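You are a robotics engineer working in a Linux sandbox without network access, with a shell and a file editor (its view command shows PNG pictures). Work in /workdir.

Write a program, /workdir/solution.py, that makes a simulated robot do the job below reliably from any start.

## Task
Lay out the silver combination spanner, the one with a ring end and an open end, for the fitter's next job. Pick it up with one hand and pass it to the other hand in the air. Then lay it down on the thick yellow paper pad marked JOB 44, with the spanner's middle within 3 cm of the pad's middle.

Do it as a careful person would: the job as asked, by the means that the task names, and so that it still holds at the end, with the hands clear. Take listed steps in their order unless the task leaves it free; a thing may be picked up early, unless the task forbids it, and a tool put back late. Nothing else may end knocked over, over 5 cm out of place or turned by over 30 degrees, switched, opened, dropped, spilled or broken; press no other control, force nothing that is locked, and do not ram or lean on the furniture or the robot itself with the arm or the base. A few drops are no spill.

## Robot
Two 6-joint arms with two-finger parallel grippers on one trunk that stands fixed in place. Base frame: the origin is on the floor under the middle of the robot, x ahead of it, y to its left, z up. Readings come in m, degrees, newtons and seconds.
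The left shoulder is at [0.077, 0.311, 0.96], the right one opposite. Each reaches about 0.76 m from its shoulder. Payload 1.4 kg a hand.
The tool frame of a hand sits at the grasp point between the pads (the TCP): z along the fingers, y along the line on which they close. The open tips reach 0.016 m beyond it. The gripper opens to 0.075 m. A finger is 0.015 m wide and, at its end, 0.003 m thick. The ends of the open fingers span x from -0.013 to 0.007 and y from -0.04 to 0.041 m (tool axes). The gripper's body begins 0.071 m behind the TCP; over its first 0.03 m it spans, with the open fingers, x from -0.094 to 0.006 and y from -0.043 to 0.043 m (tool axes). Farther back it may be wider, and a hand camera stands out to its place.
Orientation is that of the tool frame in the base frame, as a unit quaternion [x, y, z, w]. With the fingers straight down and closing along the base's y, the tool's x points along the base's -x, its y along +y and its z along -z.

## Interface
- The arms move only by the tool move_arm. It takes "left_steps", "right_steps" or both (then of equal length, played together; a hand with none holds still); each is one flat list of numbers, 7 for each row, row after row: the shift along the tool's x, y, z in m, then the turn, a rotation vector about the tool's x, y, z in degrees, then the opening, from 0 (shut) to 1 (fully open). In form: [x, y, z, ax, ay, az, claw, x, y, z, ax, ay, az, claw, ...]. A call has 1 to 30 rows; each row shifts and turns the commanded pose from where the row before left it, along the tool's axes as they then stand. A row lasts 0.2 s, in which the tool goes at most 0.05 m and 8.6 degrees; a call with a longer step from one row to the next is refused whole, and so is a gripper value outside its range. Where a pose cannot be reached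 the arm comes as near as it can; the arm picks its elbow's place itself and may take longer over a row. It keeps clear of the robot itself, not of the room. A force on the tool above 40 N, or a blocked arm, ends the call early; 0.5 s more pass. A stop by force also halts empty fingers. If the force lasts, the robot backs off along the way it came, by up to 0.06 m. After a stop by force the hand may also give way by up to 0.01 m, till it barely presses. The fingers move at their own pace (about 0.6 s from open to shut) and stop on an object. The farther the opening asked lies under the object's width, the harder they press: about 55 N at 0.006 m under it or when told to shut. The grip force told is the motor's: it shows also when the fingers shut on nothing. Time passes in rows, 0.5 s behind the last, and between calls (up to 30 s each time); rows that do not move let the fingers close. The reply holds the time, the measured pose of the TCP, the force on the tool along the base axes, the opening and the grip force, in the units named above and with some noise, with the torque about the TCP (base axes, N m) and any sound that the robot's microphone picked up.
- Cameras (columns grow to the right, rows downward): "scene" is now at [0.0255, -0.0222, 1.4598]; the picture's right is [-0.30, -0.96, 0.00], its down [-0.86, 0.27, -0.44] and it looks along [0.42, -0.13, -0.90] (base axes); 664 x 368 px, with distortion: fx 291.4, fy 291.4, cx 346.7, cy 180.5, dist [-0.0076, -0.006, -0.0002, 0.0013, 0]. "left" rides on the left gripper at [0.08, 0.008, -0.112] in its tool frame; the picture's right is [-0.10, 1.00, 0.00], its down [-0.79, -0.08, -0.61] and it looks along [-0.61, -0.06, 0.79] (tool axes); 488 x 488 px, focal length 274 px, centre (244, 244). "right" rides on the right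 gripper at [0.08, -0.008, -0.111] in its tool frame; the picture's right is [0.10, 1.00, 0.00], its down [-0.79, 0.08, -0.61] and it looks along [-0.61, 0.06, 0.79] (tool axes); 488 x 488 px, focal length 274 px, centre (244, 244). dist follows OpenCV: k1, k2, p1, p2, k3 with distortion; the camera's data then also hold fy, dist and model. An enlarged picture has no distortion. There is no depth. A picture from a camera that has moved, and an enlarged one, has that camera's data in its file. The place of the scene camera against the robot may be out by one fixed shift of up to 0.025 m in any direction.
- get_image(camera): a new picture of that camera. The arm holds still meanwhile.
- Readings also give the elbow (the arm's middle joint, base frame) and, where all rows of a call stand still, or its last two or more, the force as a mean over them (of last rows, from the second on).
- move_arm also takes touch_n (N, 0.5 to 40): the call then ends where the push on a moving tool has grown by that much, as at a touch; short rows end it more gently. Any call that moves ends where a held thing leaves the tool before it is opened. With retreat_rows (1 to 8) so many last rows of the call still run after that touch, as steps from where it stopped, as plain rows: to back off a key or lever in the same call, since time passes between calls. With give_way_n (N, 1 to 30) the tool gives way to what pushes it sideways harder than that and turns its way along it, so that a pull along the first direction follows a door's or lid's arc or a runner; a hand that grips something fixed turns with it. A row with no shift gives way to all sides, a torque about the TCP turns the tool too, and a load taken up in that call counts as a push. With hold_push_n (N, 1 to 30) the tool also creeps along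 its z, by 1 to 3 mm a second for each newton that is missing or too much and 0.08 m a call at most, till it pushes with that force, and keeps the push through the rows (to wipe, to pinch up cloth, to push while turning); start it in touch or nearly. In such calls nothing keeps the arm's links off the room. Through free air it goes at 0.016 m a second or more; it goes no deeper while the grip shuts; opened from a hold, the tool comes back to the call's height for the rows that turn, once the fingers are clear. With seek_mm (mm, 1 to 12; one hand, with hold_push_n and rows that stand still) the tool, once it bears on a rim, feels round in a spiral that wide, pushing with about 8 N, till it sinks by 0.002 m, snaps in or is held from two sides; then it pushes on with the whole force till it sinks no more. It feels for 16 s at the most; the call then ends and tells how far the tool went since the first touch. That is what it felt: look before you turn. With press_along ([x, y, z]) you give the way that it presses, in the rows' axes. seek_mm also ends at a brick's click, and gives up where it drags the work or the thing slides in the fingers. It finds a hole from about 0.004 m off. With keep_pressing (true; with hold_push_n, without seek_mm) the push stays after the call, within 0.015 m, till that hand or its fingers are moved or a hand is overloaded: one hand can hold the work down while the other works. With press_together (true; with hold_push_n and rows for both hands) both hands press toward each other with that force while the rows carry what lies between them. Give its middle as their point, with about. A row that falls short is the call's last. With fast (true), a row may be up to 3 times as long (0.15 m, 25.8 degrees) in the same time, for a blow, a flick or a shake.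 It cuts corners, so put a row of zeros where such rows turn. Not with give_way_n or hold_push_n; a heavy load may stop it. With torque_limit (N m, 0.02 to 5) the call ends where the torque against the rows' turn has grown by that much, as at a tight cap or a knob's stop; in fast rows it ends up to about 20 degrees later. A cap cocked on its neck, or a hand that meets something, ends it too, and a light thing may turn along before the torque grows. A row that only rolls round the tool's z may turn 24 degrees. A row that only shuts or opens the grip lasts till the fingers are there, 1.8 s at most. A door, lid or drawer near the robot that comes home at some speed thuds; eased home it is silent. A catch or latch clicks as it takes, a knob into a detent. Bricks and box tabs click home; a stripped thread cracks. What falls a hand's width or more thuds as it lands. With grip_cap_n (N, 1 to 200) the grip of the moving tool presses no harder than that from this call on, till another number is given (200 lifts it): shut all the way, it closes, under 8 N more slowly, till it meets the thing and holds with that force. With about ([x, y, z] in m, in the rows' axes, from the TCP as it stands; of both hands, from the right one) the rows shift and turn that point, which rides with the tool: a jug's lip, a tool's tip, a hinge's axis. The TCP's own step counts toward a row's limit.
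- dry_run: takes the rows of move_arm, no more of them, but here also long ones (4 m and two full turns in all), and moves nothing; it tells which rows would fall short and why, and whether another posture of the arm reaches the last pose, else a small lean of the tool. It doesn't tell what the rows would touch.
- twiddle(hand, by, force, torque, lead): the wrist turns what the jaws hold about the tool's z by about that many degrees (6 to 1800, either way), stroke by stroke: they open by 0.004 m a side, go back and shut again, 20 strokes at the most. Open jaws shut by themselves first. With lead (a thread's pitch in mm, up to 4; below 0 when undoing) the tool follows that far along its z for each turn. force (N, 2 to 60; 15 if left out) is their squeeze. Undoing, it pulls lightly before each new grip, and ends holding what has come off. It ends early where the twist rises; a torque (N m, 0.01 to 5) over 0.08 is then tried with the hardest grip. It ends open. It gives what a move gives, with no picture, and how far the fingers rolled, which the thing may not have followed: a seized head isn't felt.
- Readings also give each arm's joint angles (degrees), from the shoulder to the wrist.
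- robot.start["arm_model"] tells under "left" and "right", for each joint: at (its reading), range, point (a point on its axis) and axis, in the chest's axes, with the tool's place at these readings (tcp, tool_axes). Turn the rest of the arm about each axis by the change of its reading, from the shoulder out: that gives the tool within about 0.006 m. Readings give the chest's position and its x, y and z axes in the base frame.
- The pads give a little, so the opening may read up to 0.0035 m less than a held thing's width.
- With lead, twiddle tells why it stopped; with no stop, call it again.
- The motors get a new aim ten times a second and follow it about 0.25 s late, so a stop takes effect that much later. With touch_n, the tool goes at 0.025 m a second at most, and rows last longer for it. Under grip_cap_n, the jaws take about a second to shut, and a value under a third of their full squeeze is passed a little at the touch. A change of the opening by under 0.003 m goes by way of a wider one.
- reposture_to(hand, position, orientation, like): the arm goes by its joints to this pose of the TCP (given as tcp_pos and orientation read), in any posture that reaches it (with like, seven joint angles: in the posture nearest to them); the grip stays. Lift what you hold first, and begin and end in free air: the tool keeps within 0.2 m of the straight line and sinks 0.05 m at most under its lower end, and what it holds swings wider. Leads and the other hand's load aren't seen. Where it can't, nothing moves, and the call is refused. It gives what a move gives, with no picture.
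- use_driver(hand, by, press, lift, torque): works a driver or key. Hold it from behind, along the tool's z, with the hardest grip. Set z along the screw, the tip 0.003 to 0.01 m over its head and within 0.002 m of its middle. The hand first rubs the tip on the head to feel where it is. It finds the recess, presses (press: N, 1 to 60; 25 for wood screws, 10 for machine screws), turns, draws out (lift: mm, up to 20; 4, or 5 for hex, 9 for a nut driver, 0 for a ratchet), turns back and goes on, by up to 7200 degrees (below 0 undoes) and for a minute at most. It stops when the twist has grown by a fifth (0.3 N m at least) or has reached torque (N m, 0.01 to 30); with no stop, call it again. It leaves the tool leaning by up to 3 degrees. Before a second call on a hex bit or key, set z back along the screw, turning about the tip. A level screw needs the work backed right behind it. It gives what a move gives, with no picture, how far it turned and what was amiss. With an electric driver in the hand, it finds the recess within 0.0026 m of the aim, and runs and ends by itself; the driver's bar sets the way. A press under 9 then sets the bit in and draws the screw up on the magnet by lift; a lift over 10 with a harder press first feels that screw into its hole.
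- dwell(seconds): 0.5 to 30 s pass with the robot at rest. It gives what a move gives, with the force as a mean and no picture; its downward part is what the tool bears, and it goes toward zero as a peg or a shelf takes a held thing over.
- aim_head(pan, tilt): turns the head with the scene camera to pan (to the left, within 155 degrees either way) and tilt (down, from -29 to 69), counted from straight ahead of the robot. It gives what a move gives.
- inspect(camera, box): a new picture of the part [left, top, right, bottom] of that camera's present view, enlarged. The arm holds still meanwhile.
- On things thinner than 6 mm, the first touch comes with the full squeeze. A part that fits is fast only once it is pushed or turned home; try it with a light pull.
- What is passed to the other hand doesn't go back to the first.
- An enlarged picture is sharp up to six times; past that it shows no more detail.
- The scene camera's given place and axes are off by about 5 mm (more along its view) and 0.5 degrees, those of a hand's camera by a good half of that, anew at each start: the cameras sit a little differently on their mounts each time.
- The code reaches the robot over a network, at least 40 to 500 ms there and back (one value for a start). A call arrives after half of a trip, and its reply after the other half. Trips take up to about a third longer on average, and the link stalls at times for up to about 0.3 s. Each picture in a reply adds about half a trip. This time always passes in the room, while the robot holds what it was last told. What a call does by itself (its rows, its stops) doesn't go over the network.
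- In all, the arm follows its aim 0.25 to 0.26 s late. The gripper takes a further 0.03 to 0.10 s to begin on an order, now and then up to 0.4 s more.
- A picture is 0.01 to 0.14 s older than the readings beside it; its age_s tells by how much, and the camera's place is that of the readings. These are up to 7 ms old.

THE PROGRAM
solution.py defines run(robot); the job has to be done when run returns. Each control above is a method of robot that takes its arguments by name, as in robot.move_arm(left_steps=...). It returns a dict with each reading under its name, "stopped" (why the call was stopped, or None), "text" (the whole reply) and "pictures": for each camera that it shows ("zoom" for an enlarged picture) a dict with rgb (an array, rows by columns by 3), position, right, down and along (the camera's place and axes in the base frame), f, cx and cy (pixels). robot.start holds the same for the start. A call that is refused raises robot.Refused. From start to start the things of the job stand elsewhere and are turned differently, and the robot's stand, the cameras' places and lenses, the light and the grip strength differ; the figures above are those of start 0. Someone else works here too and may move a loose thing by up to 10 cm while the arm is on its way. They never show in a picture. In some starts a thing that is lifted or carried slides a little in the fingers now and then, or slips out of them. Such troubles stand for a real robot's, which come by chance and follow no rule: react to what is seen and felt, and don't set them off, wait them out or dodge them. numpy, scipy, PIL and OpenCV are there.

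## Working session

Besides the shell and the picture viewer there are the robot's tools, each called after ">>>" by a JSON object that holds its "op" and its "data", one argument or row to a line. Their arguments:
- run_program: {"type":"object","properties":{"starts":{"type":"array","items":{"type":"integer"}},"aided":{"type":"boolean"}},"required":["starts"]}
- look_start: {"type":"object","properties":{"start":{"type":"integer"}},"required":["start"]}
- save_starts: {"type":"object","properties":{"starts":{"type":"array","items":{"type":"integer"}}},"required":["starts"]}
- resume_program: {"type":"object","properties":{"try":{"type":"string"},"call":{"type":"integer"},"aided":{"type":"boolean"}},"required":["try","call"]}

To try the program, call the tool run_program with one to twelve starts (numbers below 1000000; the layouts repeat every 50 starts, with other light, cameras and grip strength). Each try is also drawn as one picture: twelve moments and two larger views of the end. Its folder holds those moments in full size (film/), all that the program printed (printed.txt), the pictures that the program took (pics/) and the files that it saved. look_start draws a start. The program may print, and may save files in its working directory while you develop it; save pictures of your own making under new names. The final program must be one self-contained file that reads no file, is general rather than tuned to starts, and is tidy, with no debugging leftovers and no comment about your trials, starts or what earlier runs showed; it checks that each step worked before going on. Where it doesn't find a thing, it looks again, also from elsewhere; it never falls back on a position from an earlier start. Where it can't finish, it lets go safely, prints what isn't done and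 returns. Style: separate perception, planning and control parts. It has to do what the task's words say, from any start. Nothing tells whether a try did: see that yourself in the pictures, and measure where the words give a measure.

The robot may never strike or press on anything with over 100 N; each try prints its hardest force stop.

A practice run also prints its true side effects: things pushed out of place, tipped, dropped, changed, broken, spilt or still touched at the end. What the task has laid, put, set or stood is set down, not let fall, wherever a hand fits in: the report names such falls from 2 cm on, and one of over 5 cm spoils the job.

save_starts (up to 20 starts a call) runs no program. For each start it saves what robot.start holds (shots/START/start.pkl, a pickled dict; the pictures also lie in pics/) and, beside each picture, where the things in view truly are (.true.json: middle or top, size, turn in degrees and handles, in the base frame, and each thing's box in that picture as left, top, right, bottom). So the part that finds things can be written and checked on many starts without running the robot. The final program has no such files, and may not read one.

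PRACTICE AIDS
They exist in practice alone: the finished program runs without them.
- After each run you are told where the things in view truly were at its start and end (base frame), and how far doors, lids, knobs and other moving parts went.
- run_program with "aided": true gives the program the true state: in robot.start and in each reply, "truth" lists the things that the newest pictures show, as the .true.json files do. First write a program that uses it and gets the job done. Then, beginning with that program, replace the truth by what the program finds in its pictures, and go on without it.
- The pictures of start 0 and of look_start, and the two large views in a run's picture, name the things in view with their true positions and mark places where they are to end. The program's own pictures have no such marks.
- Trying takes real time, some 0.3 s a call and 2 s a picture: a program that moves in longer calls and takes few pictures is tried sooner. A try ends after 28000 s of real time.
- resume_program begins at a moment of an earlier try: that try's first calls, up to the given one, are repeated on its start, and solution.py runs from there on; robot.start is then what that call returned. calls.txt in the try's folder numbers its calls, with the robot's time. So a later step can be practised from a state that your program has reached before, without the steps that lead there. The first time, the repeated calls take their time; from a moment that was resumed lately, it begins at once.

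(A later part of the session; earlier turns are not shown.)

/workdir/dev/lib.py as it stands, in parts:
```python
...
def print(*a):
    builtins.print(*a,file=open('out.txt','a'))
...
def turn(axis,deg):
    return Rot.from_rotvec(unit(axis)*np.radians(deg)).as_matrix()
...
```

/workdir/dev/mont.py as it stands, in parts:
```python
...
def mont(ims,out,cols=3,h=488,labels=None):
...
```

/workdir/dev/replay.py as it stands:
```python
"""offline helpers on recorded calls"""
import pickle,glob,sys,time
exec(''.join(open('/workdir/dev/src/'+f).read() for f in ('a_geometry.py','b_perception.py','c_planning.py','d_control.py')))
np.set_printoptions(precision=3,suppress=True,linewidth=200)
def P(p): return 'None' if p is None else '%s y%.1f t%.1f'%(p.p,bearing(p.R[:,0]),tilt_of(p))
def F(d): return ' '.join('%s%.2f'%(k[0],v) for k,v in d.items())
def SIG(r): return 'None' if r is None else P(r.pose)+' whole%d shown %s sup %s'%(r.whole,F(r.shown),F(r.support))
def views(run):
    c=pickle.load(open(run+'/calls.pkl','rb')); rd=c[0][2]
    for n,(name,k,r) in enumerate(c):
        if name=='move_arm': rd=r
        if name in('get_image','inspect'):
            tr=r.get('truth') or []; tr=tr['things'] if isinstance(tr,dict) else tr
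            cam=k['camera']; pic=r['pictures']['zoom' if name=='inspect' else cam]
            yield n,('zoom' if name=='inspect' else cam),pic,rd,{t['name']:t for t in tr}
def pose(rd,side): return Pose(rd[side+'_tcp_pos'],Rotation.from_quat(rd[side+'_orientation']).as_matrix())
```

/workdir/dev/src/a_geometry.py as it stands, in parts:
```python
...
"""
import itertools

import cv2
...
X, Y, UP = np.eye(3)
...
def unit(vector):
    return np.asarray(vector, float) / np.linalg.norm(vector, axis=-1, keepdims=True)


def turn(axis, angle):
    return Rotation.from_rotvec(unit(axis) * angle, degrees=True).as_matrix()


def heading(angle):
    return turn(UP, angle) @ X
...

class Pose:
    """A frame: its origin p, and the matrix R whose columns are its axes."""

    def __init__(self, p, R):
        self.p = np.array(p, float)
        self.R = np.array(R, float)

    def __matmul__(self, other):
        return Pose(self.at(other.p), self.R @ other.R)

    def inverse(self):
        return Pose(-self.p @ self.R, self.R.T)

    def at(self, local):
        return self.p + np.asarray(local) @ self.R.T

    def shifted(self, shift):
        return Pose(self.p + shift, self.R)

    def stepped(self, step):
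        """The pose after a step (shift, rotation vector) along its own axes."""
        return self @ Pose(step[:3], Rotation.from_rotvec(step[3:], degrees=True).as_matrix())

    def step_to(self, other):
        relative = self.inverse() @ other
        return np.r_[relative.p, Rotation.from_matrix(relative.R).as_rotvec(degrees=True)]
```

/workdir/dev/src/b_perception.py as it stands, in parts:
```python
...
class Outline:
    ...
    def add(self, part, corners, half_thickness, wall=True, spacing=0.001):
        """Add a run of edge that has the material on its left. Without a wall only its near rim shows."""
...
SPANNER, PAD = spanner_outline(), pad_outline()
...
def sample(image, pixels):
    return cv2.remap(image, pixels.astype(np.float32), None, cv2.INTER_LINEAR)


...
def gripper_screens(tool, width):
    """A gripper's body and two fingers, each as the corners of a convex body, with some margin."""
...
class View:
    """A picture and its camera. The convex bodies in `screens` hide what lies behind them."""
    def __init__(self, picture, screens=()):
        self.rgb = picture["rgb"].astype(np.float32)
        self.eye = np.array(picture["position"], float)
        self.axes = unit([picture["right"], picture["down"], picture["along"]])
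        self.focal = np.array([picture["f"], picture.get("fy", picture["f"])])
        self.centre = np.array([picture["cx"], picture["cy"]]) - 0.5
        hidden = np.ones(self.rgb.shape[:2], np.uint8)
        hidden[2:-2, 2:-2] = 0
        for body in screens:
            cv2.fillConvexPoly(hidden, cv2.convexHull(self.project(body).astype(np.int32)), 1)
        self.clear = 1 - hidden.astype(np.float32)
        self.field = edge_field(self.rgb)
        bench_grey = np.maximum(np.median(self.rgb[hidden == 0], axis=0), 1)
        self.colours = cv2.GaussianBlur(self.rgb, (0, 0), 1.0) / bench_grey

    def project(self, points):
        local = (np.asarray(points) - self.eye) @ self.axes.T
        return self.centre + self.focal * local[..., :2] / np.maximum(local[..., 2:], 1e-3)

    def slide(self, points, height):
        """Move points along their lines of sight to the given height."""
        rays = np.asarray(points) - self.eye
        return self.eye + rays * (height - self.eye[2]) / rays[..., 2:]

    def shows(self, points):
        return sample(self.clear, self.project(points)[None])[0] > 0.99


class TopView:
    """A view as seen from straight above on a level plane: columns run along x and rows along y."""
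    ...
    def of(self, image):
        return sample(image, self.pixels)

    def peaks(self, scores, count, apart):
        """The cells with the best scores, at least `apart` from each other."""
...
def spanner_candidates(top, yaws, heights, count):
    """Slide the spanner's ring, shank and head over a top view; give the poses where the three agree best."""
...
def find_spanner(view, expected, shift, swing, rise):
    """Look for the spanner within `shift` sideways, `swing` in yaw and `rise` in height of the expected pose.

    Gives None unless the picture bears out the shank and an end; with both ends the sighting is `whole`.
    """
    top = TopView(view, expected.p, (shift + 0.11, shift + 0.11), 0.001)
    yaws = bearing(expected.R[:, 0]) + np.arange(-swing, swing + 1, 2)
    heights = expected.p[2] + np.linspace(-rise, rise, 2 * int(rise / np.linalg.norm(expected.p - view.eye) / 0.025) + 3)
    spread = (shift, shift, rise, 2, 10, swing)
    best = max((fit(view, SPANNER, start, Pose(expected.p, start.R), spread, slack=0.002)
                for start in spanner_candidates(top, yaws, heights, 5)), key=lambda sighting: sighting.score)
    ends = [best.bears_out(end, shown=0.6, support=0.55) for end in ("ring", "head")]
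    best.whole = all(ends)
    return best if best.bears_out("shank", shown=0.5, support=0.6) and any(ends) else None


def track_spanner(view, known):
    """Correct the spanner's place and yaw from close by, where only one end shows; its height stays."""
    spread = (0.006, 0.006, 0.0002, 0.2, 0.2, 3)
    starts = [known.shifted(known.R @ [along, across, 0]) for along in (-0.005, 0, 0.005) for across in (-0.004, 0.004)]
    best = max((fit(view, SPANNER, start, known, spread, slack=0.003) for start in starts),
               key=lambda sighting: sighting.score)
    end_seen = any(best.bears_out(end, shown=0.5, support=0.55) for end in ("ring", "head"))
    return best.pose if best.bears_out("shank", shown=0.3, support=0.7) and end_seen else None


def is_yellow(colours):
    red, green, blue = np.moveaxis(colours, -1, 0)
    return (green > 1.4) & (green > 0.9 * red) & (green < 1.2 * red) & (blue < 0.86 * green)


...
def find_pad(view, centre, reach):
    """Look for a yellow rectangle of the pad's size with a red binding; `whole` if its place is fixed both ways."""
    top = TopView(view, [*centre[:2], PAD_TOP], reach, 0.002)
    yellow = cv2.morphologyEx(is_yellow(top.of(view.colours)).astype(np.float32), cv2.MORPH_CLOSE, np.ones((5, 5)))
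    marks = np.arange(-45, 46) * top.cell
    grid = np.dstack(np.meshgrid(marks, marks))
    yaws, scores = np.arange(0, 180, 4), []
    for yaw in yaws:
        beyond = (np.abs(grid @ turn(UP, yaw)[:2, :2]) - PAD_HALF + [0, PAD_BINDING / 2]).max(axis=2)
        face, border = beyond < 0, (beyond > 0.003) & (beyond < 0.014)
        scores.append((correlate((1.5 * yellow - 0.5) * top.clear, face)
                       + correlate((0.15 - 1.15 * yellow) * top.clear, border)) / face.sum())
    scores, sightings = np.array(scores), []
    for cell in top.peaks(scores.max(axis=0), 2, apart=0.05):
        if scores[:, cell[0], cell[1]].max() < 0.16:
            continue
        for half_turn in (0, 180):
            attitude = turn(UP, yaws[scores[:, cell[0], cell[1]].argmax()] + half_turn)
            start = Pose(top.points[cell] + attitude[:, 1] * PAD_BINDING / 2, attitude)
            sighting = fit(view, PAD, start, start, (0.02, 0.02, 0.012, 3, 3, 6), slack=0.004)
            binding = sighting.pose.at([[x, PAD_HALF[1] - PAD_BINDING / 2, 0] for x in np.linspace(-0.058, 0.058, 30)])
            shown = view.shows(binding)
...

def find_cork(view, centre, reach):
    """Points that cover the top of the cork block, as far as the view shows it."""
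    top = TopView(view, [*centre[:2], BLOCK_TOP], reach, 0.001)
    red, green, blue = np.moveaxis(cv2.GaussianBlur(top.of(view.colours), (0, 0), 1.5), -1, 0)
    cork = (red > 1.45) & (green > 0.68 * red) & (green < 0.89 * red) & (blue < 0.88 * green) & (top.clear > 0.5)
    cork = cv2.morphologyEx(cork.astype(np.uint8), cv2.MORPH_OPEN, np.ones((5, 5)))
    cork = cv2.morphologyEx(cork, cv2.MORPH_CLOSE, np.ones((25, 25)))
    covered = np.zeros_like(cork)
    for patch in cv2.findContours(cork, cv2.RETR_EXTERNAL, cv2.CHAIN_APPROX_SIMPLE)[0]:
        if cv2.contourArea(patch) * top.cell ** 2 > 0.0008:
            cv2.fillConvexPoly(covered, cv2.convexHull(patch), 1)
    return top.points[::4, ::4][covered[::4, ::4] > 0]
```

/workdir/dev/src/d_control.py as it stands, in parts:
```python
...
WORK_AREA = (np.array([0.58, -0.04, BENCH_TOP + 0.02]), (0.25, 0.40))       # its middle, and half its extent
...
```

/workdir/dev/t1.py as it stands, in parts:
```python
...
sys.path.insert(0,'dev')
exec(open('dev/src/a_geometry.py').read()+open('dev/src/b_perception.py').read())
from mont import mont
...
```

```bash
cd /workdir && cut -c1-230 runs/014_start29/out.txt | head -60; echo; cut -c1-230 runs/014_start28/out.txt
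```

```text
#1 t2.4 right rows9 [ 0.272 -0.451  0.979] w0.0750 F [ 3. -2.  1.] [-30.   5.   0.  99.  75.  90. -30.]  
#2 t4.2 left rows5 [0.272 0.471 0.981] w0.0748 F [3. 1. 1.] [-34.   8.   0.  96.  76.  90. -34.]  
#3 aim_head {'pan': 0, 'tilt': 52}
#4 get_image {'camera': 'scene'}
#5 inspect {'camera': 'scene', 'box': [207, 98, 511, 266]}
    find_pad [ 0.555 -0.3    0.772] y33.6 t0.5 up1.00 whole1 shown f1.00 l1.00 r1.00 t1.00 sup f1.00 l1.00 r1.00 t1.00 (0.8s)
#6 inspect {'camera': 'scene', 'box': [266, 141, 397, 213]}
    find_spanner [0.587 0.042 0.794] y-87.4 t-2.6 up-1.00 whole1 shown h1.00 r1.00 s1.00 sup h0.69 r0.94 s0.89 (0.9s)
    plan_pick place -0.077 f1 p26 r0.0 rest0 (0.1s)
#7 t21.2 left rows19 [0.575 0.068 0.896] w0.0748 F [-8.  2. -1.] [ 14.  58.   0.  47.  63.  67. 108.]  
#8 get_image {'camera': 'left'}
    find_spanner [0.575 0.047 0.8  ] y-91.7 t-2.2 up1.00 whole1 shown h1.00 r1.00 s1.00 sup h0.89 r0.90 s1.00 (1.7s)
    plan_pick place -0.077 f1 p26 r2.5 rest0 (0.1s)
#9 t25.4 left rows7 [0.577 0.121 0.842] w0.0411 F [-2. -0.  0.] [ 8. 64.  0. 46. 64. 65. 97.]  
#10 get_image {'camera': 'left'}
    track_spanner [0.577 0.05  0.8  ] y-91.8 t-0.0 up1.00 (0.3s)
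#11 t27.4 left rows3 [0.578 0.122 0.825] w0.0411 F [-2. -0.  2.] [ 7. 66.  0. 46. 62. 65. 96.]  
#12 t28.8 left rows4 [0.578 0.125 0.802] w0.0411 F [-6.  0.  1.] [ 7. 69.  0. 45. 61. 65. 96.]  
#13 t31.9 left rows7 [0.581 0.125 0.802] w0.0182 F [-4. -0.  0.] [ 7. 70.  0. 45. 61. 64. 96.]  
#14 t33.4 left rows4 [0.574 0.126 0.817] w0.0182 F [14. -1. -3.] [ 7. 69.  0. 42. 66. 64. 96.]  
    plan_take place 0.010 f-1 p26 r0.0 rest0 (0.0s)
    plan_offer [ 0.52  -0.04   0.835] y-90.0 t0.0 up1.00 (0.1s)
#15 t36.4 left rows9 [0.519 0.037 0.83 ] w0.0002 F [-1.  0.  0.] [ 18.  53.   0.  71.  46.  66. 110.] stopped in row 9 (left hand): the held thing left the tool; the commanded pose is now the measured one 
>>> Setback: the left arm's move ended early: stopped in row 9 (left hand): the held thing left the tool; the commanded pose is now the measured one.
#16 t37.6 left rows2 [0.519 0.037 0.83 ] w0.0151 F [-1.  1. -1.] [ 18.  53.   0.  71.  46.  66. 110.]  
#17 t39.4 left rows5 [0.517 0.038 0.86 ] w0.0151 F [ 0. -0. -2.] [ 18.  51.   0.  68.  53.  66. 110.]  
#18 t43.9 left rows19 [0.273 0.47  0.98 ] w0.0748 F [4. 1. 1.] [-34.   8.   0.  96.  76.  90. -34.]  
#19 inspect {'camera': 'scene', 'box': [207, 98, 511, 266]}
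    find_pad [ 0.555 -0.3    0.772] y33.6 t0.5 up1.00 whole1 shown f1.00 l1.00 r1.00 t1.00 sup f1.00 l1.00 r1.00 t1.00 (1.0s)
#20 inspect {'camera': 'scene', 'box': [281, 157, 418, 232]}
    find_spanner [ 0.539 -0.011  0.773] y-86.9 t-6.0 up0.99 whole1 shown h1.00 r1.00 s1.00 sup h0.72 r0.83 s0.63 (0.7s)
    plan_pick place -0.077 f1 p20 r15.0 rest1 (0.1s)
#21 t59.1 left rows20 [0.518 0.022 0.873] w0.0748 F [-10.   4.   1.] [ 21.  60.   0.  45.  73.  69. 115.]  
#22 get_image {'camera': 'left'}
    find_spanner [ 0.534 -0.007  0.773] y-91.5 t-3.2 up1.00 whole1 shown h1.00 r1.00 s1.00 sup h0.86 r0.79 s1.00 (1.7s)
    plan_pick place -0.040 f1 p14 r5.0 rest1 (0.1s)
#23 t63.1 left rows6 [0.532 0.035 0.805] w0.0328 F [ 7. -2. -1.] [ 21.  58.   0.  63.  50.  78. 111.]  
#24 get_image {'camera': 'left'}
    track_spanner [ 0.534 -0.007  0.773] y-91.9 t-0.0 up1.00 (0.3s)
#25 t64.9 left rows2 [0.536 0.034 0.81 ] w0.0328 F [-7.  3.  0.] [ 21.  58.   0.  61.  51.  78. 110.]  
#26 t66.2 left rows3 [0.538 0.033 0.805] w0.0328 F [1. 0. 1.] [ 21.  58.   0.  62.  50.  78. 110.]  
#27 t67.8 left rows5 [0.549 0.026 0.801] w0.0328 F [-3.  2.  7.] [ 21.  59.   0.  62.  45.  78. 110.]  
#28 t70.3 left rows7 [0.542 0.032 0.779] w0.0000 F [-1.  1.  1.] [ 21.  61.   0.  62.  45.  78. 110.]  
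>>> Setback: the left fingers shut to 0 mm, not on the spanner.
#29 t71.6 left rows2 [0.542 0.032 0.779] w0.0148 F [-0.  1.  2.] [ 21.  61.   0.  62.  45.  78. 110.]  
#30 t74.3 left rows10 [0.533 0.036 0.86 ] w0.0148 F [-1. -0. -2.] [ 21.  56.   0.  54.  62.  78. 109.]  
#31 t79.0 left rows20 [0.273 0.468 0.98 ] w0.0746 F [3. 0. 0.] [-33.   8.   0.  96.  76.  90. -33.]  
#32 inspect {'camera': 'scene', 'box': [207, 98, 511, 266]}
    find_pad [ 0.555 -0.3    0.772] y33.6 t0.5 up1.00 whole1 shown f1.00 l1.00 r1.00 t1.00 sup f1.00 l1.00 r1.00 t1.00 (0.9s)
#33 inspect {'camera': 'scene', 'box': [280, 161, 418, 237]}
    find_spanner [ 0.519 -0.011  0.778] y-77.5 t-5.3 up1.00 whole1 shown h1.00 r1.00 s1.00 sup h0.73 r0.89 s0.75 (1.0s)
    plan_pick None (0.0s)
>>> Setback: the left hand can't reach the spanner.
#34 inspect {'camera': 'scene', 'box': [207, 98, 511, 266]}
    find_pad [ 0.555 -0.3    0.772] y33.6 t0.5 up1.00 whole1 shown f1.00 l1.00 r1.00 t1.00 sup f1.00 l1.00 r1.00 t1.00 (0.9s)
#35 inspect {'camera': 'scene', 'box': [280, 161, 418, 237]}
    find_spanner [ 0.519 -0.011  0.778] y-77.5 t-5.3 up1.00 whole1 shown h1.00 r1.00 s1.00 sup h0.73 r0.89 s0.76 (0.9s)
    plan_pick None (0.0s)
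>>> Setback: the left hand can't reach the spanner.
#36 inspect {'camera': 'scene', 'box': [207, 98, 511, 266]}

#1 t3.6 right rows15 [ 0.269 -0.452  0.979] w0.0751 F [ 2. -1.  1.] [-31.   5.   0. 100.  75.  90. -30.]  
#2 t5.3 left rows5 [0.271 0.472 0.979] w0.0752 F [3. 3. 1.] [-34.   8.   0.  97.  75.  90. -34.]  
#3 aim_head {'pan': 0, 'tilt': 52}
#4 get_image {'camera': 'scene'}
#5 inspect {'camera': 'scene', 'box': [193, 90, 528, 276]}
    find_pad [ 0.666 -0.063  0.769] y-22.8 t0.8 up1.00 whole1 shown f1.00 l1.00 r1.00 t1.00 sup f1.00 l1.00 r1.00 t0.98 (0.9s)
#6 inspect {'camera': 'scene', 'box': [227, 125, 366, 202]}
    find_spanner [0.636 0.138 0.796] y-89.3 t-1.5 up1.00 whole1 shown h1.00 r1.00 s1.00 sup h0.79 r0.93 s0.75 (0.8s)
    plan_pick place -0.077 f1 p26 r15.0 rest0 (0.1s)
#7 t22.2 left rows18 [0.608 0.164 0.892] w0.0752 F [-9.  1.  0.] [ 3. 57.  0. 51. 56. 65. 93.]  
#8 get_image {'camera': 'left'}
    find_spanner [0.628 0.148 0.783] y-89.9 t-7.7 up0.99 whole1 shown h1.00 r1.00 s1.00 sup h0.84 r0.95 s1.00 (1.7s)
    plan_pick place -0.077 f1 p26 r12.5 rest0 (0.1s)
#9 t26.3 left rows7 [0.621 0.215 0.835] w0.0407 F [-8. -2. -0.] [-1. 68.  0. 39. 61. 71. 87.]  
#10 get_image {'camera': 'left'}
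    track_spanner [0.628 0.148 0.783] y-89.8 t-7.7 up0.99 (0.3s)
#11 t28.2 left rows3 [0.621 0.218 0.818] w0.0407 F [-8. -0.  0.] [-1. 70.  0. 38. 61. 71. 87.]  
#12 t29.7 left rows4 [0.629 0.222 0.795] w0.0407 F [-7. -2.  1.] [-2. 74.  0. 34. 60. 71. 87.]  
#13 t32.1 left rows7 [0.631 0.223 0.792] w0.0195 F [-1. -0.  0.] [-2. 75.  0. 34. 60. 72. 87.]  
#14 t34.5 left rows6 [0.618 0.226 0.828] w0.0183 F [ 2.  0. -2.] [-2. 70.  0. 36. 64. 72. 86.]  
    plan_take place 0.000 f-1 p26 r0.0 rest0 (0.0s)
    plan_offer [ 0.55  -0.06   0.835] y-90.0 t-0.0 up1.00 (0.1s)
#15 t38.5 left rows16 [0.549 0.018 0.821] w0.0183 F [ 8. -3. -2.] [ 20.  54.   0.  71.  35.  71. 111.]  
    plan_take place 0.000 f-1 p26 r0.0 rest0 (0.0s)
#16 t42.8 right rows18 [ 0.483 -0.114  0.906] w0.0751 F [-6. -1. -0.] [ 10.  38.   0.  80.  58.  63. 100.]  
#17 t44.7 right rows6 [ 0.547 -0.084  0.894] w0.0751 F [-7. -2. -1.] [ 12.  56.   0.  50.  68.  63. 103.]  
#18 get_image {'camera': 'right'}
    find_spanner [ 0.547 -0.05   0.835] y-91.9 t7.1 up0.99 whole1 shown h1.00 r1.00 s1.00 sup h0.64 r0.57 s0.97 (1.5s)
    plan_take place 0.020 f-1 p26 r0.0 rest0 (0.0s)
#19 t47.7 right rows3 [ 0.547 -0.069  0.883] w0.0409 F [-3. -2. -0.] [ 16.  57.   0.  48.  69.  72. 108.]  
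#20 t49.0 right rows3 [ 0.547 -0.07   0.866] w0.0409 F [2. 1. 2.] [ 15.  57.   0.  52.  64.  72. 108.]  
#21 t50.4 right rows4 [ 0.545 -0.072  0.846] w0.0409 F [ 0. -0.  2.] [ 15.  57.   0.  56.  61.  72. 108.]  
#22 t51.5 right rows2 [ 0.543 -0.074  0.839] w0.0409 F [0. 1. 0.] [ 15.  59.   0.  54.  62.  72. 108.]  
#23 t52.6 right rows2 [ 0.547 -0.075  0.838] w0.0409 F [4. 1. 0.] [ 15.  59.   0.  55.  61.  72. 108.]  
#24 t53.6 right rows2 [ 0.545 -0.075  0.838] w0.0409 F [ 2.  1. -1.] [ 15.  59.   0.  55.  61.  72. 108.]  
#25 t56.4 right rows8 [ 0.548 -0.075  0.841] w0.0002 F [3. 0. 0.] [ 15.  58.   0.  55.  61.  72. 108.]  
#26 t58.0 right rows2 [ 0.548 -0.075  0.841] w0.0402 F [ 4.  1. -0.] [ 15.  58.   0.  55.  61.  72. 108.]  
#27 t59.3 right rows3 [ 0.544 -0.074  0.859] w0.0402 F [ 1. -0. -1.] [ 15.  58.   0.  51.  66.  72. 108.]  
#28 t60.6 right rows3 [ 0.544 -0.075  0.848] w0.0402 F [6. 0. 0.] [ 15.  58.   0.  54.  63.  72. 108.]  
#29 t61.9 right rows3 [ 0.55  -0.073  0.849] w0.0402 F [2. 0. 1.] [ 15.  58.   0.  54.  61.  72. 108.]  
#30 t63.1 right rows3 [ 0.547 -0.073  0.841] w0.0402 F [ 1. -0.  1.] [ 15.  58.   0.  56.  60.  72. 108.]  
#31 t64.2 right rows2 [ 0.545 -0.073  0.837] w0.0402 F [0. 0. 2.] [ 15.  58.   0.  56.  60.  72. 108.]  
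#32 t66.5 right rows8 [ 0.545 -0.073  0.835] w0.0130 F [2. 1. 2.] [ 15.  58.   0.  56.  60.  72. 108.]  
#33 t67.8 left rows2 [0.546 0.018 0.821] w0.0382 F [-0. -1. -2.] [ 21.  54.   0.  71.  36.  71. 111.]  
#34 t69.4 left rows5 [0.547 0.059 0.853] w0.0382 F [ 8. -2. -2.] [ 16.  48.   0.  76.  37.  69. 107.]  
#35 t74.1 left rows19 [0.271 0.469 0.977] w0.0748 F [4. 1. 1.] [-34.   7.   0.  97.  75.  90. -33.]  
    plan_lay [ 0.66  -0.062  0.779] y-100.0 t-0.0 up0.96 tcp [ 0.654 -0.085  0.781] (0.3s)
#36 t77.1 right rows9 [ 0.651 -0.084  0.827] w0.0130 F [-12.  -2.   0.] [ 12.  71.   0.  38.  48.  72. 112.]  
#37 get_image {'camera': 'right'}
    track_spanner [ 0.653 -0.064  0.824] y-100.8 t0.5 up0.96 (0.3s)
    find_pad [ 0.655 -0.054  0.775] y-23.3 t-1.0 up1.00 whole1 shown f0.47 l1.00 r0.81 t0.78 sup f1.00 l1.00 r1.00 t1.00 (0.5s)
    plan_lay [ 0.649 -0.053  0.785] y-100.0 t0.0 up0.96 tcp [ 0.648 -0.073  0.788] (0.3s)
#38 t79.8 right rows3 [ 0.648 -0.076  0.82 ] w0.0130 F [2. 0. 1.] [ 13.  71.   0.  40.  45.  72. 112.]  
#39 t81.1 right rows3 [ 0.646 -0.072  0.811] w0.0130 F [-9. -2.  0.] [ 13.  71.   0.  42.  43.  72. 112.]  
#40 t82.5 right rows4 [ 0.647 -0.072  0.79 ] w0.0130 F [-3. -1.  2.] [ 13.  73.   0.  43.  40.  72. 112.]  
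#41 get_image {'camera': 'right'}
    track_spanner [ 0.648 -0.052  0.787] y-100.0 t0.2 up0.96 (0.4s)
    find_pad [ 0.655 -0.053  0.774] y-23.0 t-1.3 up1.00 whole1 shown f0.31 l1.00 r0.94 t0.81 sup f1.00 l1.00 r1.00 t1.00 (0.6s)
#42 t85.1 right rows2 [ 0.649 -0.072  0.79 ] w0.0250 F [-7. -1. -0.] [ 13.  73.   0.  43.  39.  72. 112.]  
#43 t87.4 right rows8 [ 0.642 -0.074  0.858] w0.0250 F [-2. -0. -2.] [ 13.  67.   0.  38.  51.  72. 112.]  
#44 t92.3 right rows21 [ 0.272 -0.45   0.98 ] w0.0747 F [ 4. -1.  1.] [-31.   5.   0.  99.  75.  90. -30.]  
#45 inspect {'camera': 'scene', 'box': [193, 90, 528, 276]}
    find_pad [ 0.666 -0.063  0.769] y-22.7 t0.8 up1.00 whole1 shown f1.00 l1.00 r1.00 t1.00 sup f0.87 l1.00 r1.00 t0.85 (0.9s)
#46 inspect {'camera': 'scene', 'box': [299, 124, 437, 200]}
    find_spanner [ 0.657 -0.063  0.779] y-91.7 t-2.9 up1.00 whole1 shown h1.00 r1.00 s1.00 sup h0.75 r0.87 s0.76 (0.9s)
>>> The spanner's middle lies 0.3 cm from the pad's.
>>> Done: the spanner was passed from the left hand to the right and lies on the pad.
```

View /workdir/runs/014_start29/film.png

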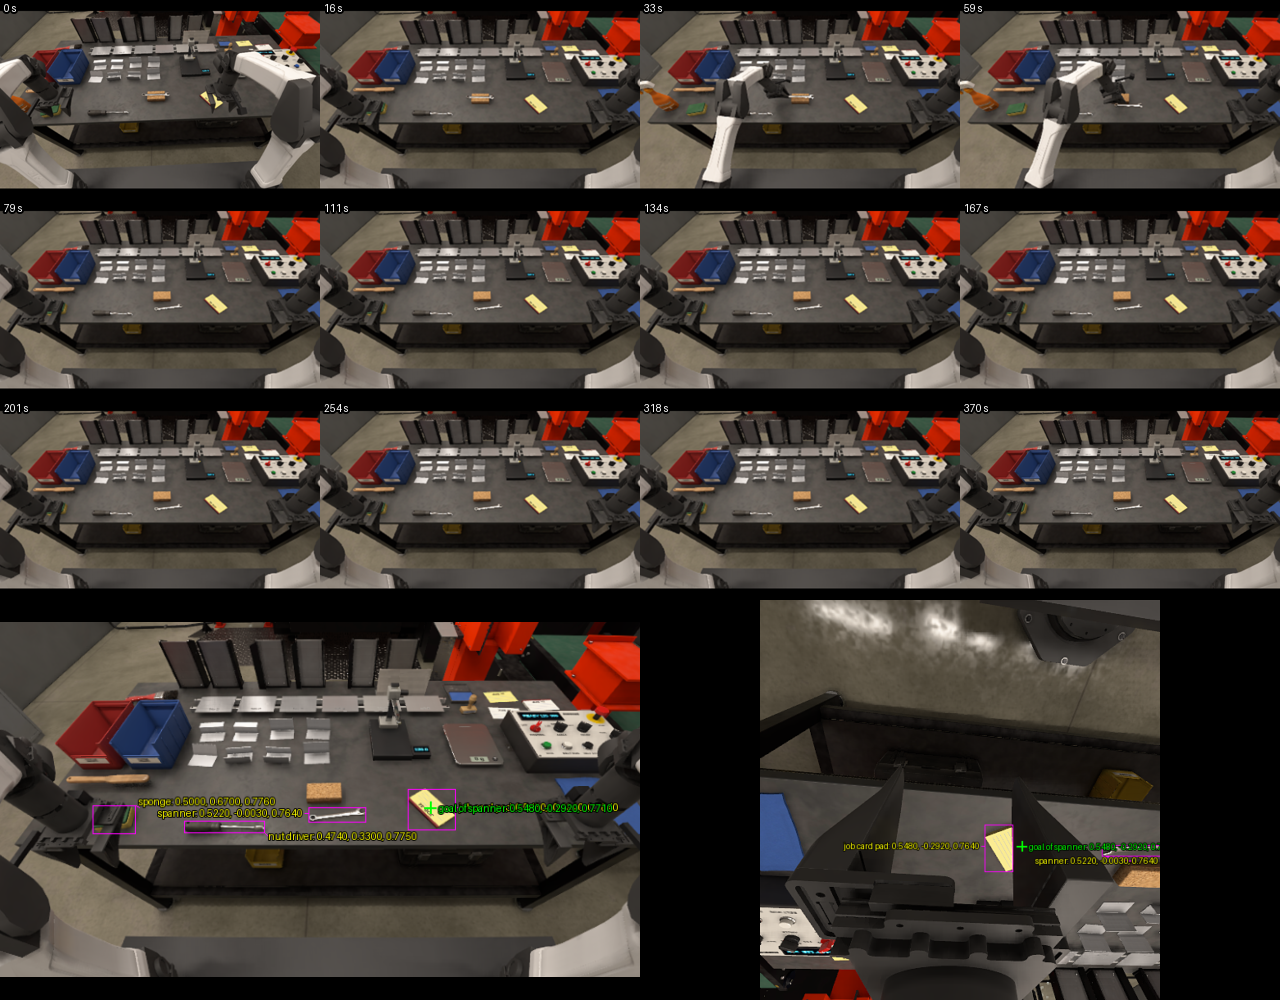

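```bash
cd /workdir && python3 - <<'E'
import json,glob
for s in (0,1,2):
    f=sorted(glob.glob(f'shots/{s}/pics/*scene*.true.json'))[0]
    d=json.load(open(f)); d=d['things'] if isinstance(d,dict) else d
    print(s)
    for t in d: print('  ',t['name'],t.get('centre') or t.get('top'),t.get('size'),t.get('yaw'))
E
ls shots; python3 -c "
import pickle,numpy as np
st=pickle.load(open('/workdir/shots/0/start.pkl','rb'))
print(st['arm_model']['left']['range'],st['arm_model']['right']['range'])"
```

```text
0
   spanner [0.63, 0.1, 0.792] [0.174, 0.03, 0.009] -90.0
   job card pad [0.518, -0.143, 0.764] [0.127, 0.076, 0.008] 175.0
   sponge [0.55, 0.72, 0.776] None None
   nut driver [0.6, 0.283, 0.775] [0.229, 0.034, 0.03] -90.0
1
   spanner [0.58, 0.1, 0.792] [0.174, 0.03, 0.009] -90.0
   job card pad [0.64, -0.232, 0.764] [0.127, 0.076, 0.008] -108.0
   sponge [0.5, 0.72, 0.776] None None
   nut driver [0.55, 0.283, 0.775] [0.229, 0.034, 0.03] -90.0
   sanding block [0.58, 0.1, 0.775] [0.11, 0.062, 0.03] -90.0
   wire brush [0.645, 0.8, 0.78] [0.266, 0.03, 0.04] -88.0
2
   spanner [0.53, 0.1, 0.792] [0.174, 0.03, 0.009] -90.0
   job card pad [0.416, -0.132, 0.764] [0.127, 0.076, 0.008] -100.0
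   nut driver [0.473, 0.38, 0.775] [0.229, 0.034, 0.03] -90.0
   sponge [0.45, 0.72, 0.776] None None
   sanding block [0.53, 0.1, 0.775] [0.11, 0.062, 0.03] -90.0
0
1
10
11
12
13
14
15
16
17
18
19
2
20
21
22
23
24
25
26
27
28
29
3
4
5
6
7
8
9
[[-148.0, 173.0], [-88.0, 118.0], [0.0, 0.0], [2.0, 175.0], [-88.0, 88.0], [2.0, 178.0], [-118.0, 118.0]] [[-148.0, 173.0], [-88.0, 118.0], [0.0, 0.0], [2.0, 175.0], [-88.0, 88.0], [2.0, 178.0], [-118.0, 118.0]]
```

```bash
cd /workdir && cat > dev/t10.py <<'E'
exec(open('/workdir/dev/replay.py').read())
for run in sorted(glob.glob('runs/01[1-4]_*')):
    done=set()
    for n,cam,pic,rd,tr in views(run):
        if cam=='left' and 'left' not in done:
            done.add('left')
            v=View(pic,gripper_screens(pose(rd,'left'),rd['left_grip_width']))
            s=find_spanner(v,Pose([*(pose(rd,'left').p[:2]+[0.01,-0.04]),0.792],turn(UP,-90)),0.05,6,0.02)
            pts=s.pose.at([[a,b,-0.002] for a in np.linspace(-.045,.045,20) for b in (-.024,-.018,.018,.024)])
            c=sample(cv2.GaussianBlur(v.colours,(0,0),2),v.project(pts)[None])[0][v.shows(pts)]
            k=find_cork(v,s.pose.p,(0.16,0.16))
            r,g,b=c.T
            print(run[5:],'r %.2f-%.2f g/r %.2f-%.2f b/g %.2f-%.2f'%(*np.percentile(r,[5,95]),*np.percentile(g/r,[5,95]),*np.percentile(b/g,[5,95])),len(k),(k.mean(0)-s.pose.p)[:2] if len(k) else '', np.ptp(k,axis=0)[:2] if len(k) else '')
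E
python3 dev/t10.py
```

```text
011_start0 r 1.82-2.07 g/r 0.76-0.79 b/g 0.68-0.71 382 [-0.001  0.001] [0.056 0.1  ]
011_start1 r 1.69-2.13 g/r 0.78-0.81 b/g 0.67-0.72 391 [0.001 0.001] [0.056 0.104]
011_start2 r 1.55-2.10 g/r 0.77-0.81 b/g 0.69-0.72 406 [0.001 0.   ] [0.056 0.108]
011_start3 r 1.86-2.10 g/r 0.77-0.80 b/g 0.68-0.71 378 [-0.001  0.003] [0.06  0.104]
011_start4 r 1.58-2.00 g/r 0.76-0.80 b/g 0.68-0.71 416 [ 0.001 -0.001] [0.06  0.104]
011_start6 r 1.68-2.19 g/r 0.76-0.80 b/g 0.67-0.71 433 [0.003 0.   ] [0.06  0.108]
012_start10 r 1.86-2.21 g/r 0.77-0.80 b/g 0.67-0.71 408 [0.001 0.002] [0.056 0.108]
012_start11 r 1.69-2.15 g/r 0.77-0.81 b/g 0.68-0.72 409 [0.002 0.001] [0.06  0.104]
012_start12 r 1.82-2.14 g/r 0.78-0.81 b/g 0.67-0.71 375 [-0.001  0.002] [0.056 0.1  ]
012_start13 r 1.55-2.04 g/r 0.76-0.80 b/g 0.67-0.71 394 [ 0.001 -0.001] [0.056 0.104]
012_start4 r 1.56-2.00 g/r 0.76-0.80 b/g 0.68-0.72 410 [ 0.001 -0.001] [0.06  0.104]
012_start7 r 1.60-2.03 g/r 0.77-0.81 b/g 0.68-0.71 422 [ 0.002 -0.001] [0.06  0.104]
012_start8 r 1.73-2.08 g/r 0.75-0.79 b/g 0.66-0.70 388 [0. 0.] [0.06  0.104]
012_start9 r 1.59-2.08 g/r 0.76-0.80 b/g 0.67-0.71 436 [0.002 0.001] [0.06  0.108]
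013_start14 r 1.79-2.04 g/r 0.79-0.82 b/g 0.68-0.71 390 [0.    0.002] [0.056 0.1  ]
013_start15 r 1.74-2.11 g/r 0.77-0.81 b/g 0.67-0.71 422 [0.001 0.   ] [0.06  0.108]
013_start16 r 1.64-2.03 g/r 0.78-0.81 b/g 0.67-0.71 391 [0.001 0.   ] [0.056 0.104]
013_start17 r 1.82-2.09 g/r 0.78-0.81 b/g 0.67-0.71 434 [0.003 0.001] [0.064 0.108]
013_start18 r 1.77-2.12 g/r 0.77-0.81 b/g 0.68-0.71 443 [ 0.002 -0.003] [0.06  0.108]
013_start19 r 2.00-2.26 g/r 0.77-0.80 b/g 0.68-0.71 405 [ 0. -0.] [0.056 0.104]
013_start20 r 1.70-2.10 g/r 0.78-0.81 b/g 0.68-0.71 419 [ 0.001 -0.001] [0.06  0.104]
013_start21 r 1.51-1.61 g/r 0.84-1.04 b/g 0.70-0.75 0  
014_start22 r 1.55-2.05 g/r 0.76-0.80 b/g 0.66-0.70 384 [0.002 0.002] [0.06 0.1 ]
014_start23 r 1.59-2.01 g/r 0.78-0.83 b/g 0.69-0.73 407 [ 0.001 -0.   ] [0.06  0.104]
014_start24 r 1.79-2.08 g/r 0.78-0.81 b/g 0.67-0.70 434 [0.003 0.001] [0.064 0.108]
014_start25 r 1.84-2.14 g/r 0.78-0.81 b/g 0.68-0.71 455 [0.004 0.002] [0.064 0.108]
014_start26 r 1.81-2.12 g/r 0.78-0.81 b/g 0.67-0.71 390 [-0.     0.002] [0.056 0.1  ]
014_start27 r 1.75-2.06 g/r 0.78-0.83 b/g 0.69-0.72 439 [0.003 0.002] [0.068 0.112]
014_start28 r 1.86-2.09 g/r 0.79-0.81 b/g 0.69-0.72 364 [-0.002  0.002] [0.052 0.1  ]
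014_start29 r 1.68-2.07 g/r 0.77-0.81 b/g 0.66-0.70 433 [0.002 0.002] [0.06  0.108]
```

```bash
cd /workdir && cat > dev/t11.py <<'E'
exec(open('/workdir/dev/replay.py').read())
sys.path.insert(0,'dev'); from mont import mont
ims=[];lab=[]
for run in ('runs/013_start21','runs/013_start20'):
    k=0
    for n,cam,pic,rd,tr in views(run):
        if cam=='left' and k<1:
            k+=1; ims.append(pic['rgb']); lab.append('%s #%d'%(run[5:],n)); print(np.median(pic['rgb'].reshape(-1,3),axis=0))
mont(ims,'dev/v.png',cols=2,h=400,labels=lab)
E
python3 dev/t11.py
```

```text
[150. 140. 130.]
[79. 73. 69.]
```

View /workdir/dev/v.png

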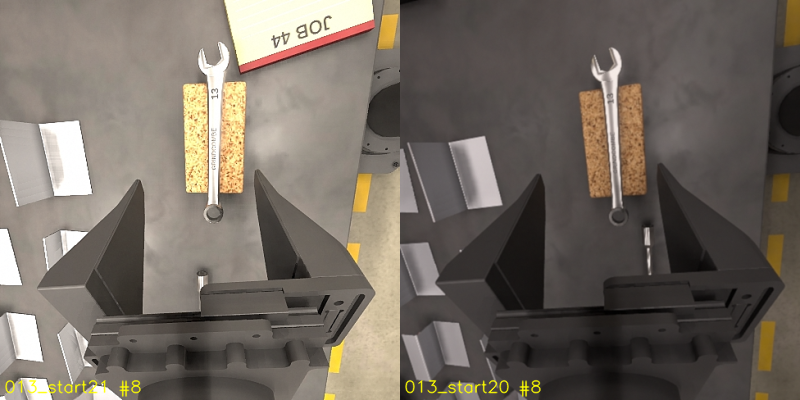

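```bash
cd /workdir && cat > dev/t12.py <<'E'
exec(open('/workdir/dev/replay.py').read())
rows=[]
for run in sorted(glob.glob('runs/01[1-3]_*')):
    done=set()
    for n,cam,pic,rd,tr in views(run):
        t=tr.get('job card pad')
        if cam in done or cam=='scene' or not t: continue
        v=View(pic,gripper_screens(pose(rd,cam),rd[cam+'_grip_width']) if cam!='zoom' else ())
        pp=Pose([*t['centre'][:2],0.768],turn(UP,t['yaw']))
        pts=pp.at([[a,b,0] for a in np.linspace(-.035,.035,10) for b in np.linspace(-.015,.015,5)])
        sh=v.shows(pts)
        if sh.mean()<0.6: continue
        done.add(cam)
        c=np.median(sample(v.colours,v.project(pts)[None])[0][sh],axis=0); raw=np.median(sample(v.rgb,v.project(pts)[None])[0][sh],axis=0)
        rows.append((raw[0],run[5:],cam,raw,c[1],c[1]/c[0],c[2]/c[1]))
rows.sort(key=lambda r:-r[0]-r[3][2])
for r in rows[:14]+rows[-3:]: print(r[1],r[2],r[3],'g %.2f g/r %.2f b/g %.2f'%r[4:])
print(len(rows),np.percentile([r[6] for r in rows],[0,5,50,95,100]),np.percentile([r[5] for r in rows],[0,5,50,95,100]))
E
python3 dev/t12.py
```

```text
013_start21 left [254.497 254.313 231.974] g 1.74 g/r 1.07 b/g 0.99
012_start10 right [254.81  254.648 186.017] g 2.57 g/r 1.06 b/g 0.78
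012_start7 left [253.951 247.973 166.83 ] g 2.78 g/r 1.01 b/g 0.68
012_start7 right [251.471 248.459 168.731] g 2.72 g/r 1.00 b/g 0.70
012_start11 zoom [252.563 247.805 164.589] g 2.85 g/r 0.98 b/g 0.68
013_start14 zoom [253.334 244.859 163.152] g 2.95 g/r 1.06 b/g 0.72
011_start0 right [244.662 244.211 171.438] g 2.26 g/r 0.99 b/g 0.71
013_start14 right [254.215 243.88  160.138] g 2.69 g/r 1.07 b/g 0.75
012_start9 zoom [246.414 242.424 166.466] g 2.89 g/r 1.01 b/g 0.72
011_start2 right [240.799 232.637 171.691] g 2.35 g/r 1.02 b/g 0.77
011_start2 zoom [232.646 234.125 173.452] g 2.74 g/r 1.00 b/g 0.70
013_start16 zoom [240.922 235.598 163.266] g 2.90 g/r 1.07 b/g 0.71
011_start1 zoom [225.559 214.643 178.188] g 2.87 g/r 1.02 b/g 0.69
012_start12 zoom [244.952 233.892 152.636] g 2.92 g/r 1.01 b/g 0.69
012_start12 right [141.716 133.245 100.047] g 2.12 g/r 0.99 b/g 0.74
012_start8 right [146.542 138.74   92.39 ] g 2.03 g/r 0.97 b/g 0.69
012_start13 right [114.625 110.177  75.   ] g 2.69 g/r 0.96 b/g 0.65
49 [0.641 0.65  0.686 0.773 0.994] [0.961 0.967 0.99  1.066 1.072]
```

```bash
cd /workdir && cp -r dev/src dev/src_v014 && python3 - <<'E'
import re
p='dev/src/a_geometry.py'; s=open(p).read()
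s=s.replace("import itertools\n","import collections\nimport functools\nimport itertools\n")
s=s.replace('''    return Rotation.from_rotvec(unit(axis) * angle, degrees=True).as_matrix()


def heading''','''    """The rotation matrix for an angle about a unit axis."""
    return cv2.Rodrigues(axis * np.radians(angle))[0]


def heading''')
s=s.replace('''

class Pose:''','''

def level_distance(first, second):
    return np.linalg.norm((first - second)[..., :2], axis=-1)


class Pose:''')
s=s.replace('''        return np.r_[relative.p, Rotation.from_matrix(relative.R).as_rotvec(degrees=True)]
''','''        return np.r_[relative.p, Rotation.from_matrix(relative.R).as_rotvec(degrees=True)]

    def is_near(self, other, distance, angle):
        step = self.step_to(other)
        return np.linalg.norm(step[:3]) < distance and np.linalg.norm(step[3:]) < angle
''')
open(p,'w').write(s)

p='dev/src/b_perception.py'; s=open(p).read()
s=s.replace('''        self.colours = cv2.GaussianBlur(self.rgb, (0, 0), 1.0) / bench_grey
''','''        self.colours = cv2.GaussianBlur(self.rgb, (0, 0), 1.0) / bench_grey
        self.washed_out = ((self.rgb[..., :2].min(axis=2) > 240) & (bench_grey.mean() > 105)).astype(np.float32)
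''')
s=s.replace('''    yellow = cv2.morphologyEx(is_yellow(top.of(view.colours)).astype(np.float32), cv2.MORPH_CLOSE, np.ones((5, 5)))
''','''    yellow = is_yellow(top.of(view.colours)) | (top.of(view.washed_out) > 0.5)
    yellow = cv2.morphologyEx(yellow.astype(np.float32), cv2.MORPH_CLOSE, np.ones((5, 5)))
''')
s=s.replace("top.peaks(scores.max(axis=0), 2, apart=0.05)","top.peaks(scores.max(axis=0), 3, apart=0.05)")
s=s.replace('''    heights = expected.p[2] + np.linspace(-rise, rise, 2 * int(rise / np.linalg.norm(expected.p - view.eye) / 0.025) + 3)
''','''    levels = 2 * int(rise / np.linalg.norm(expected.p - view.eye) / 0.025) + 3
    heights = expected.p[2] + np.linspace(-rise, rise, levels)
''')
s=s.replace('''def track_spanner(view, known):''','''def search_spanner(view, centre, reach, closer_view):
    """The pose of the spanner, lying any way round in an area, or None. `closer_view` gives a view of a point."""
    top = TopView(view, centre, reach, cell=0.0018)
    heights = centre[2] + (view.eye[2] - centre[2]) * np.array([-0.044, 0, 0.044])
    for candidate in spanner_candidates(top, np.arange(0, 360, 3), heights, 3):
        candidate = Pose(view.slide(candidate.p, centre[2]), candidate.R)
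        sighting = find_spanner(closer_view(candidate.p), candidate, shift=0.015, swing=8, rise=0.04)
        if sighting and sighting.whole:
            return sighting.pose
    return None


def track_spanner(view, known):''')
s=s.replace('''    starts = [known.shifted(known.R @ [along, across, 0]) for along in (-0.005, 0, 0.005) for across in (-0.004, 0.004)]
''','''    starts = [known.shifted(known.R @ shift) for shift in itertools.product((-0.005, 0, 0.005), (-0.004, 0.004), [0])]
''')
s=s.replace('''def find_cork(view''','''def whole_pad(view, centre, reach):
    sighting = find_pad(view, centre, reach)
    return sighting.pose if sighting and sighting.whole else None


def find_cork(view''')
open(p,'w').write(s)
E
cat > dev/t13.py <<'E'
# pad and spanner under synthetic over/under-exposure
exec(open('/workdir/dev/replay.py').read())
def expose(pic,target):
    p=dict(pic); g=target/np.median(pic['rgb'].reshape(-1,3).mean(1)); p['rgb']=np.clip(pic['rgb'].astype(float)*g,0,255).astype(np.uint8); return p
greys={}
for run in sorted(glob.glob('runs/01[1-4]_*')):
    seen=set()
    for n,cam,pic,rd,tr in views(run):
        if cam not in seen: seen.add(cam); greys.setdefault(cam,[]).append(int(np.median(pic['rgb'].reshape(-1,3).mean(1))))
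for k,v in greys.items(): print(k,sorted(v))
for run in sorted(glob.glob('runs/013_*')):
    V=list(views(run)); zs=[v for v in V if v[1]=='zoom']; rs=[v for v in V if v[1]=='right']
    o=[]
    for target in (None,110,130,150):
        E=(lambda p:p) if target is None else (lambda p:expose(p,target))
        a=find_pad(View(E(zs[-2][2])),*WORK_AREA)
        n,cam,pic,rd,tr=rs[-2]; t=tr['job card pad']['centre']
        b=find_pad(View(E(pic),gripper_screens(pose(rd,'right'),rd['right_grip_width'])),np.array(t),(0.2,0.2))
        st=zs[-1][4]['spanner']
        c=find_spanner(View(E(zs[-1][2])),Pose(st['centre'],turn(UP,st['yaw'])),0.025,8,0.04)
        f=lambda s,t:'None' if s is None else '%d:%2.0f'%(s.whole,level_distance(s.pose.p,np.array(t))*1000)
        o.append(' '.join([f(a,t),f(b,t),f(c,st['centre'])]))
    print(run[5:],' | '.join(o),flush=True)
E
python3 dev/t13.py
```

```text
scene [55, 57, 58, 59, 59, 60, 60, 61, 61, 61, 61, 62, 64, 65, 65, 66, 66, 66, 67, 70, 72, 72, 73, 74, 74, 77, 80, 82, 83, 84]
zoom [64, 65, 66, 67, 67, 67, 67, 67, 67, 67, 69, 69, 69, 69, 72, 72, 73, 76, 76, 76, 79, 80, 80, 81, 83, 83, 83, 84, 86, 86]
left [70, 72, 72, 74, 77, 77, 77, 77, 79, 80, 80, 80, 81, 81, 81, 81, 82, 82, 84, 84, 85, 86, 86, 86, 86, 89, 109, 113, 114, 140]
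right [30, 59, 59, 60, 62, 62, 65, 66, 66, 67, 71, 73, 74, 74, 75, 75, 75, 76, 76, 77, 77, 79, 80, 81, 83, 83, 87, 87, 89]
013_start14 1: 7 1: 4 1: 9 | 1: 7 1: 4 1:10 | 1: 8 1: 4 1:10 | 1: 8 1: 4 1:10
013_start15 1:13 1: 6 1: 6 | 1:12 1: 6 1: 6 | 1:11 1: 6 1: 6 | 1:11 1: 6 1: 5
013_start16 1:10 1: 4 1:16 | 1:10 1: 4 1:16 | 1:10 1: 4 1:16 | 1:10 1: 4 1:16
013_start17 1: 9 1: 1 1:14 | 1: 9 1: 1 1:14 | 1: 9 1: 1 1:14 | 1: 9 1: 1 1:13
013_start18 1:10 1: 3 1: 5 | 1:10 1: 3 1: 5 | 1:11 1: 3 1: 5 | 1:11 1: 3 1: 5
013_start19 1:21 None 1:16 | 1:321 None 1:16 | 1:20 None 1:16 | 1:20 None 1:16
013_start20 1:15 1: 3 1:10 | 1:14 1: 3 1:10 | 1:14 1: 3 1:10 | 1:14 1: 3 1:10
013_start21 1:17 1: 3 1:10 | 1:17 1: 3 1: 7 | 1:17 1: 3 1: 7 | 1:17 1: 3 1: 7
```

```bash
cd /workdir && cat > dev/t14.py <<'E'
exec(open('/workdir/dev/replay.py').read())
sys.path.insert(0,'dev'); from mont import mont
def expose(pic,target):
    p=dict(pic); g=target/np.median(pic['rgb'].reshape(-1,3).mean(1)); p['rgb']=np.clip(pic['rgb'].astype(float)*g,0,255).astype(np.uint8); return p
V=list(views('runs/013_start19')); print([(v[0],v[1]) for v in V]); zs=[v for v in V if v[1]=='zoom']; rs=[v for v in V if v[1]=='right']
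pic=expose(zs[-2][2],110); v=View(pic); a=find_pad(v,*WORK_AREA); print(SIG(a),a.score)
im=pic['rgb'].copy(); cv2.polylines(im,[v.project(a.pose.at(PAD.points)).astype(np.int32)],1,(255,0,255))
mont([im,rs[-2][2]['rgb']],'dev/v.png',cols=2,h=600)
E
python3 dev/t14.py; grep -n "find_pad" runs/013_start19/out.txt | cut -c1-220
```

```text
[(3, 'scene'), (4, 'zoom'), (5, 'zoom'), (7, 'left'), (9, 'left'), (17, 'right'), (19, 'right'), (28, 'right'), (32, 'right'), (36, 'zoom'), (37, 'zoom')]
[0.705 0.125 0.735] y87.5 t-3.5 whole1 shown f1.00 l1.00 r1.00 t1.00 sup f0.97 l0.84 r0.93 t0.95 2.758345751700618
5:    find_pad [ 0.712 -0.184  0.783] y-89.8 t0.6 up1.00 whole1 shown f1.00 l1.00 r1.00 t1.00 sup f1.00 l1.00 r0.99 t1.00 | true [ 0.696 -0.196  0.764] y-90 t0 (0.7s)
44:    find_pad [ 0.696 -0.197  0.768] y-88.4 t-0.0 up1.00 whole1 shown f0.66 l0.97 r0.00 t0.00 sup f1.00 l1.00 r0.00 t0.00 | true [ 0.696 -0.196  0.764] y-90 t0 (0.5s)
51:    find_pad [ 0.695 -0.195  0.763] y-88.4 t0.7 up1.00 whole1 shown f0.66 l0.78 r0.00 t0.70 sup f1.00 l1.00 r0.00 t1.00 | true [ 0.696 -0.196  0.764] y-90 t0 (0.5s)
56:    find_pad [ 0.712 -0.183  0.781] y-90.7 t1.2 up1.00 whole1 shown f1.00 l1.00 r1.00 t1.00 sup f0.97 l0.88 r0.74 t0.95 | true [ 0.693 -0.194  0.764] y-90 t0 (0.8s)
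```

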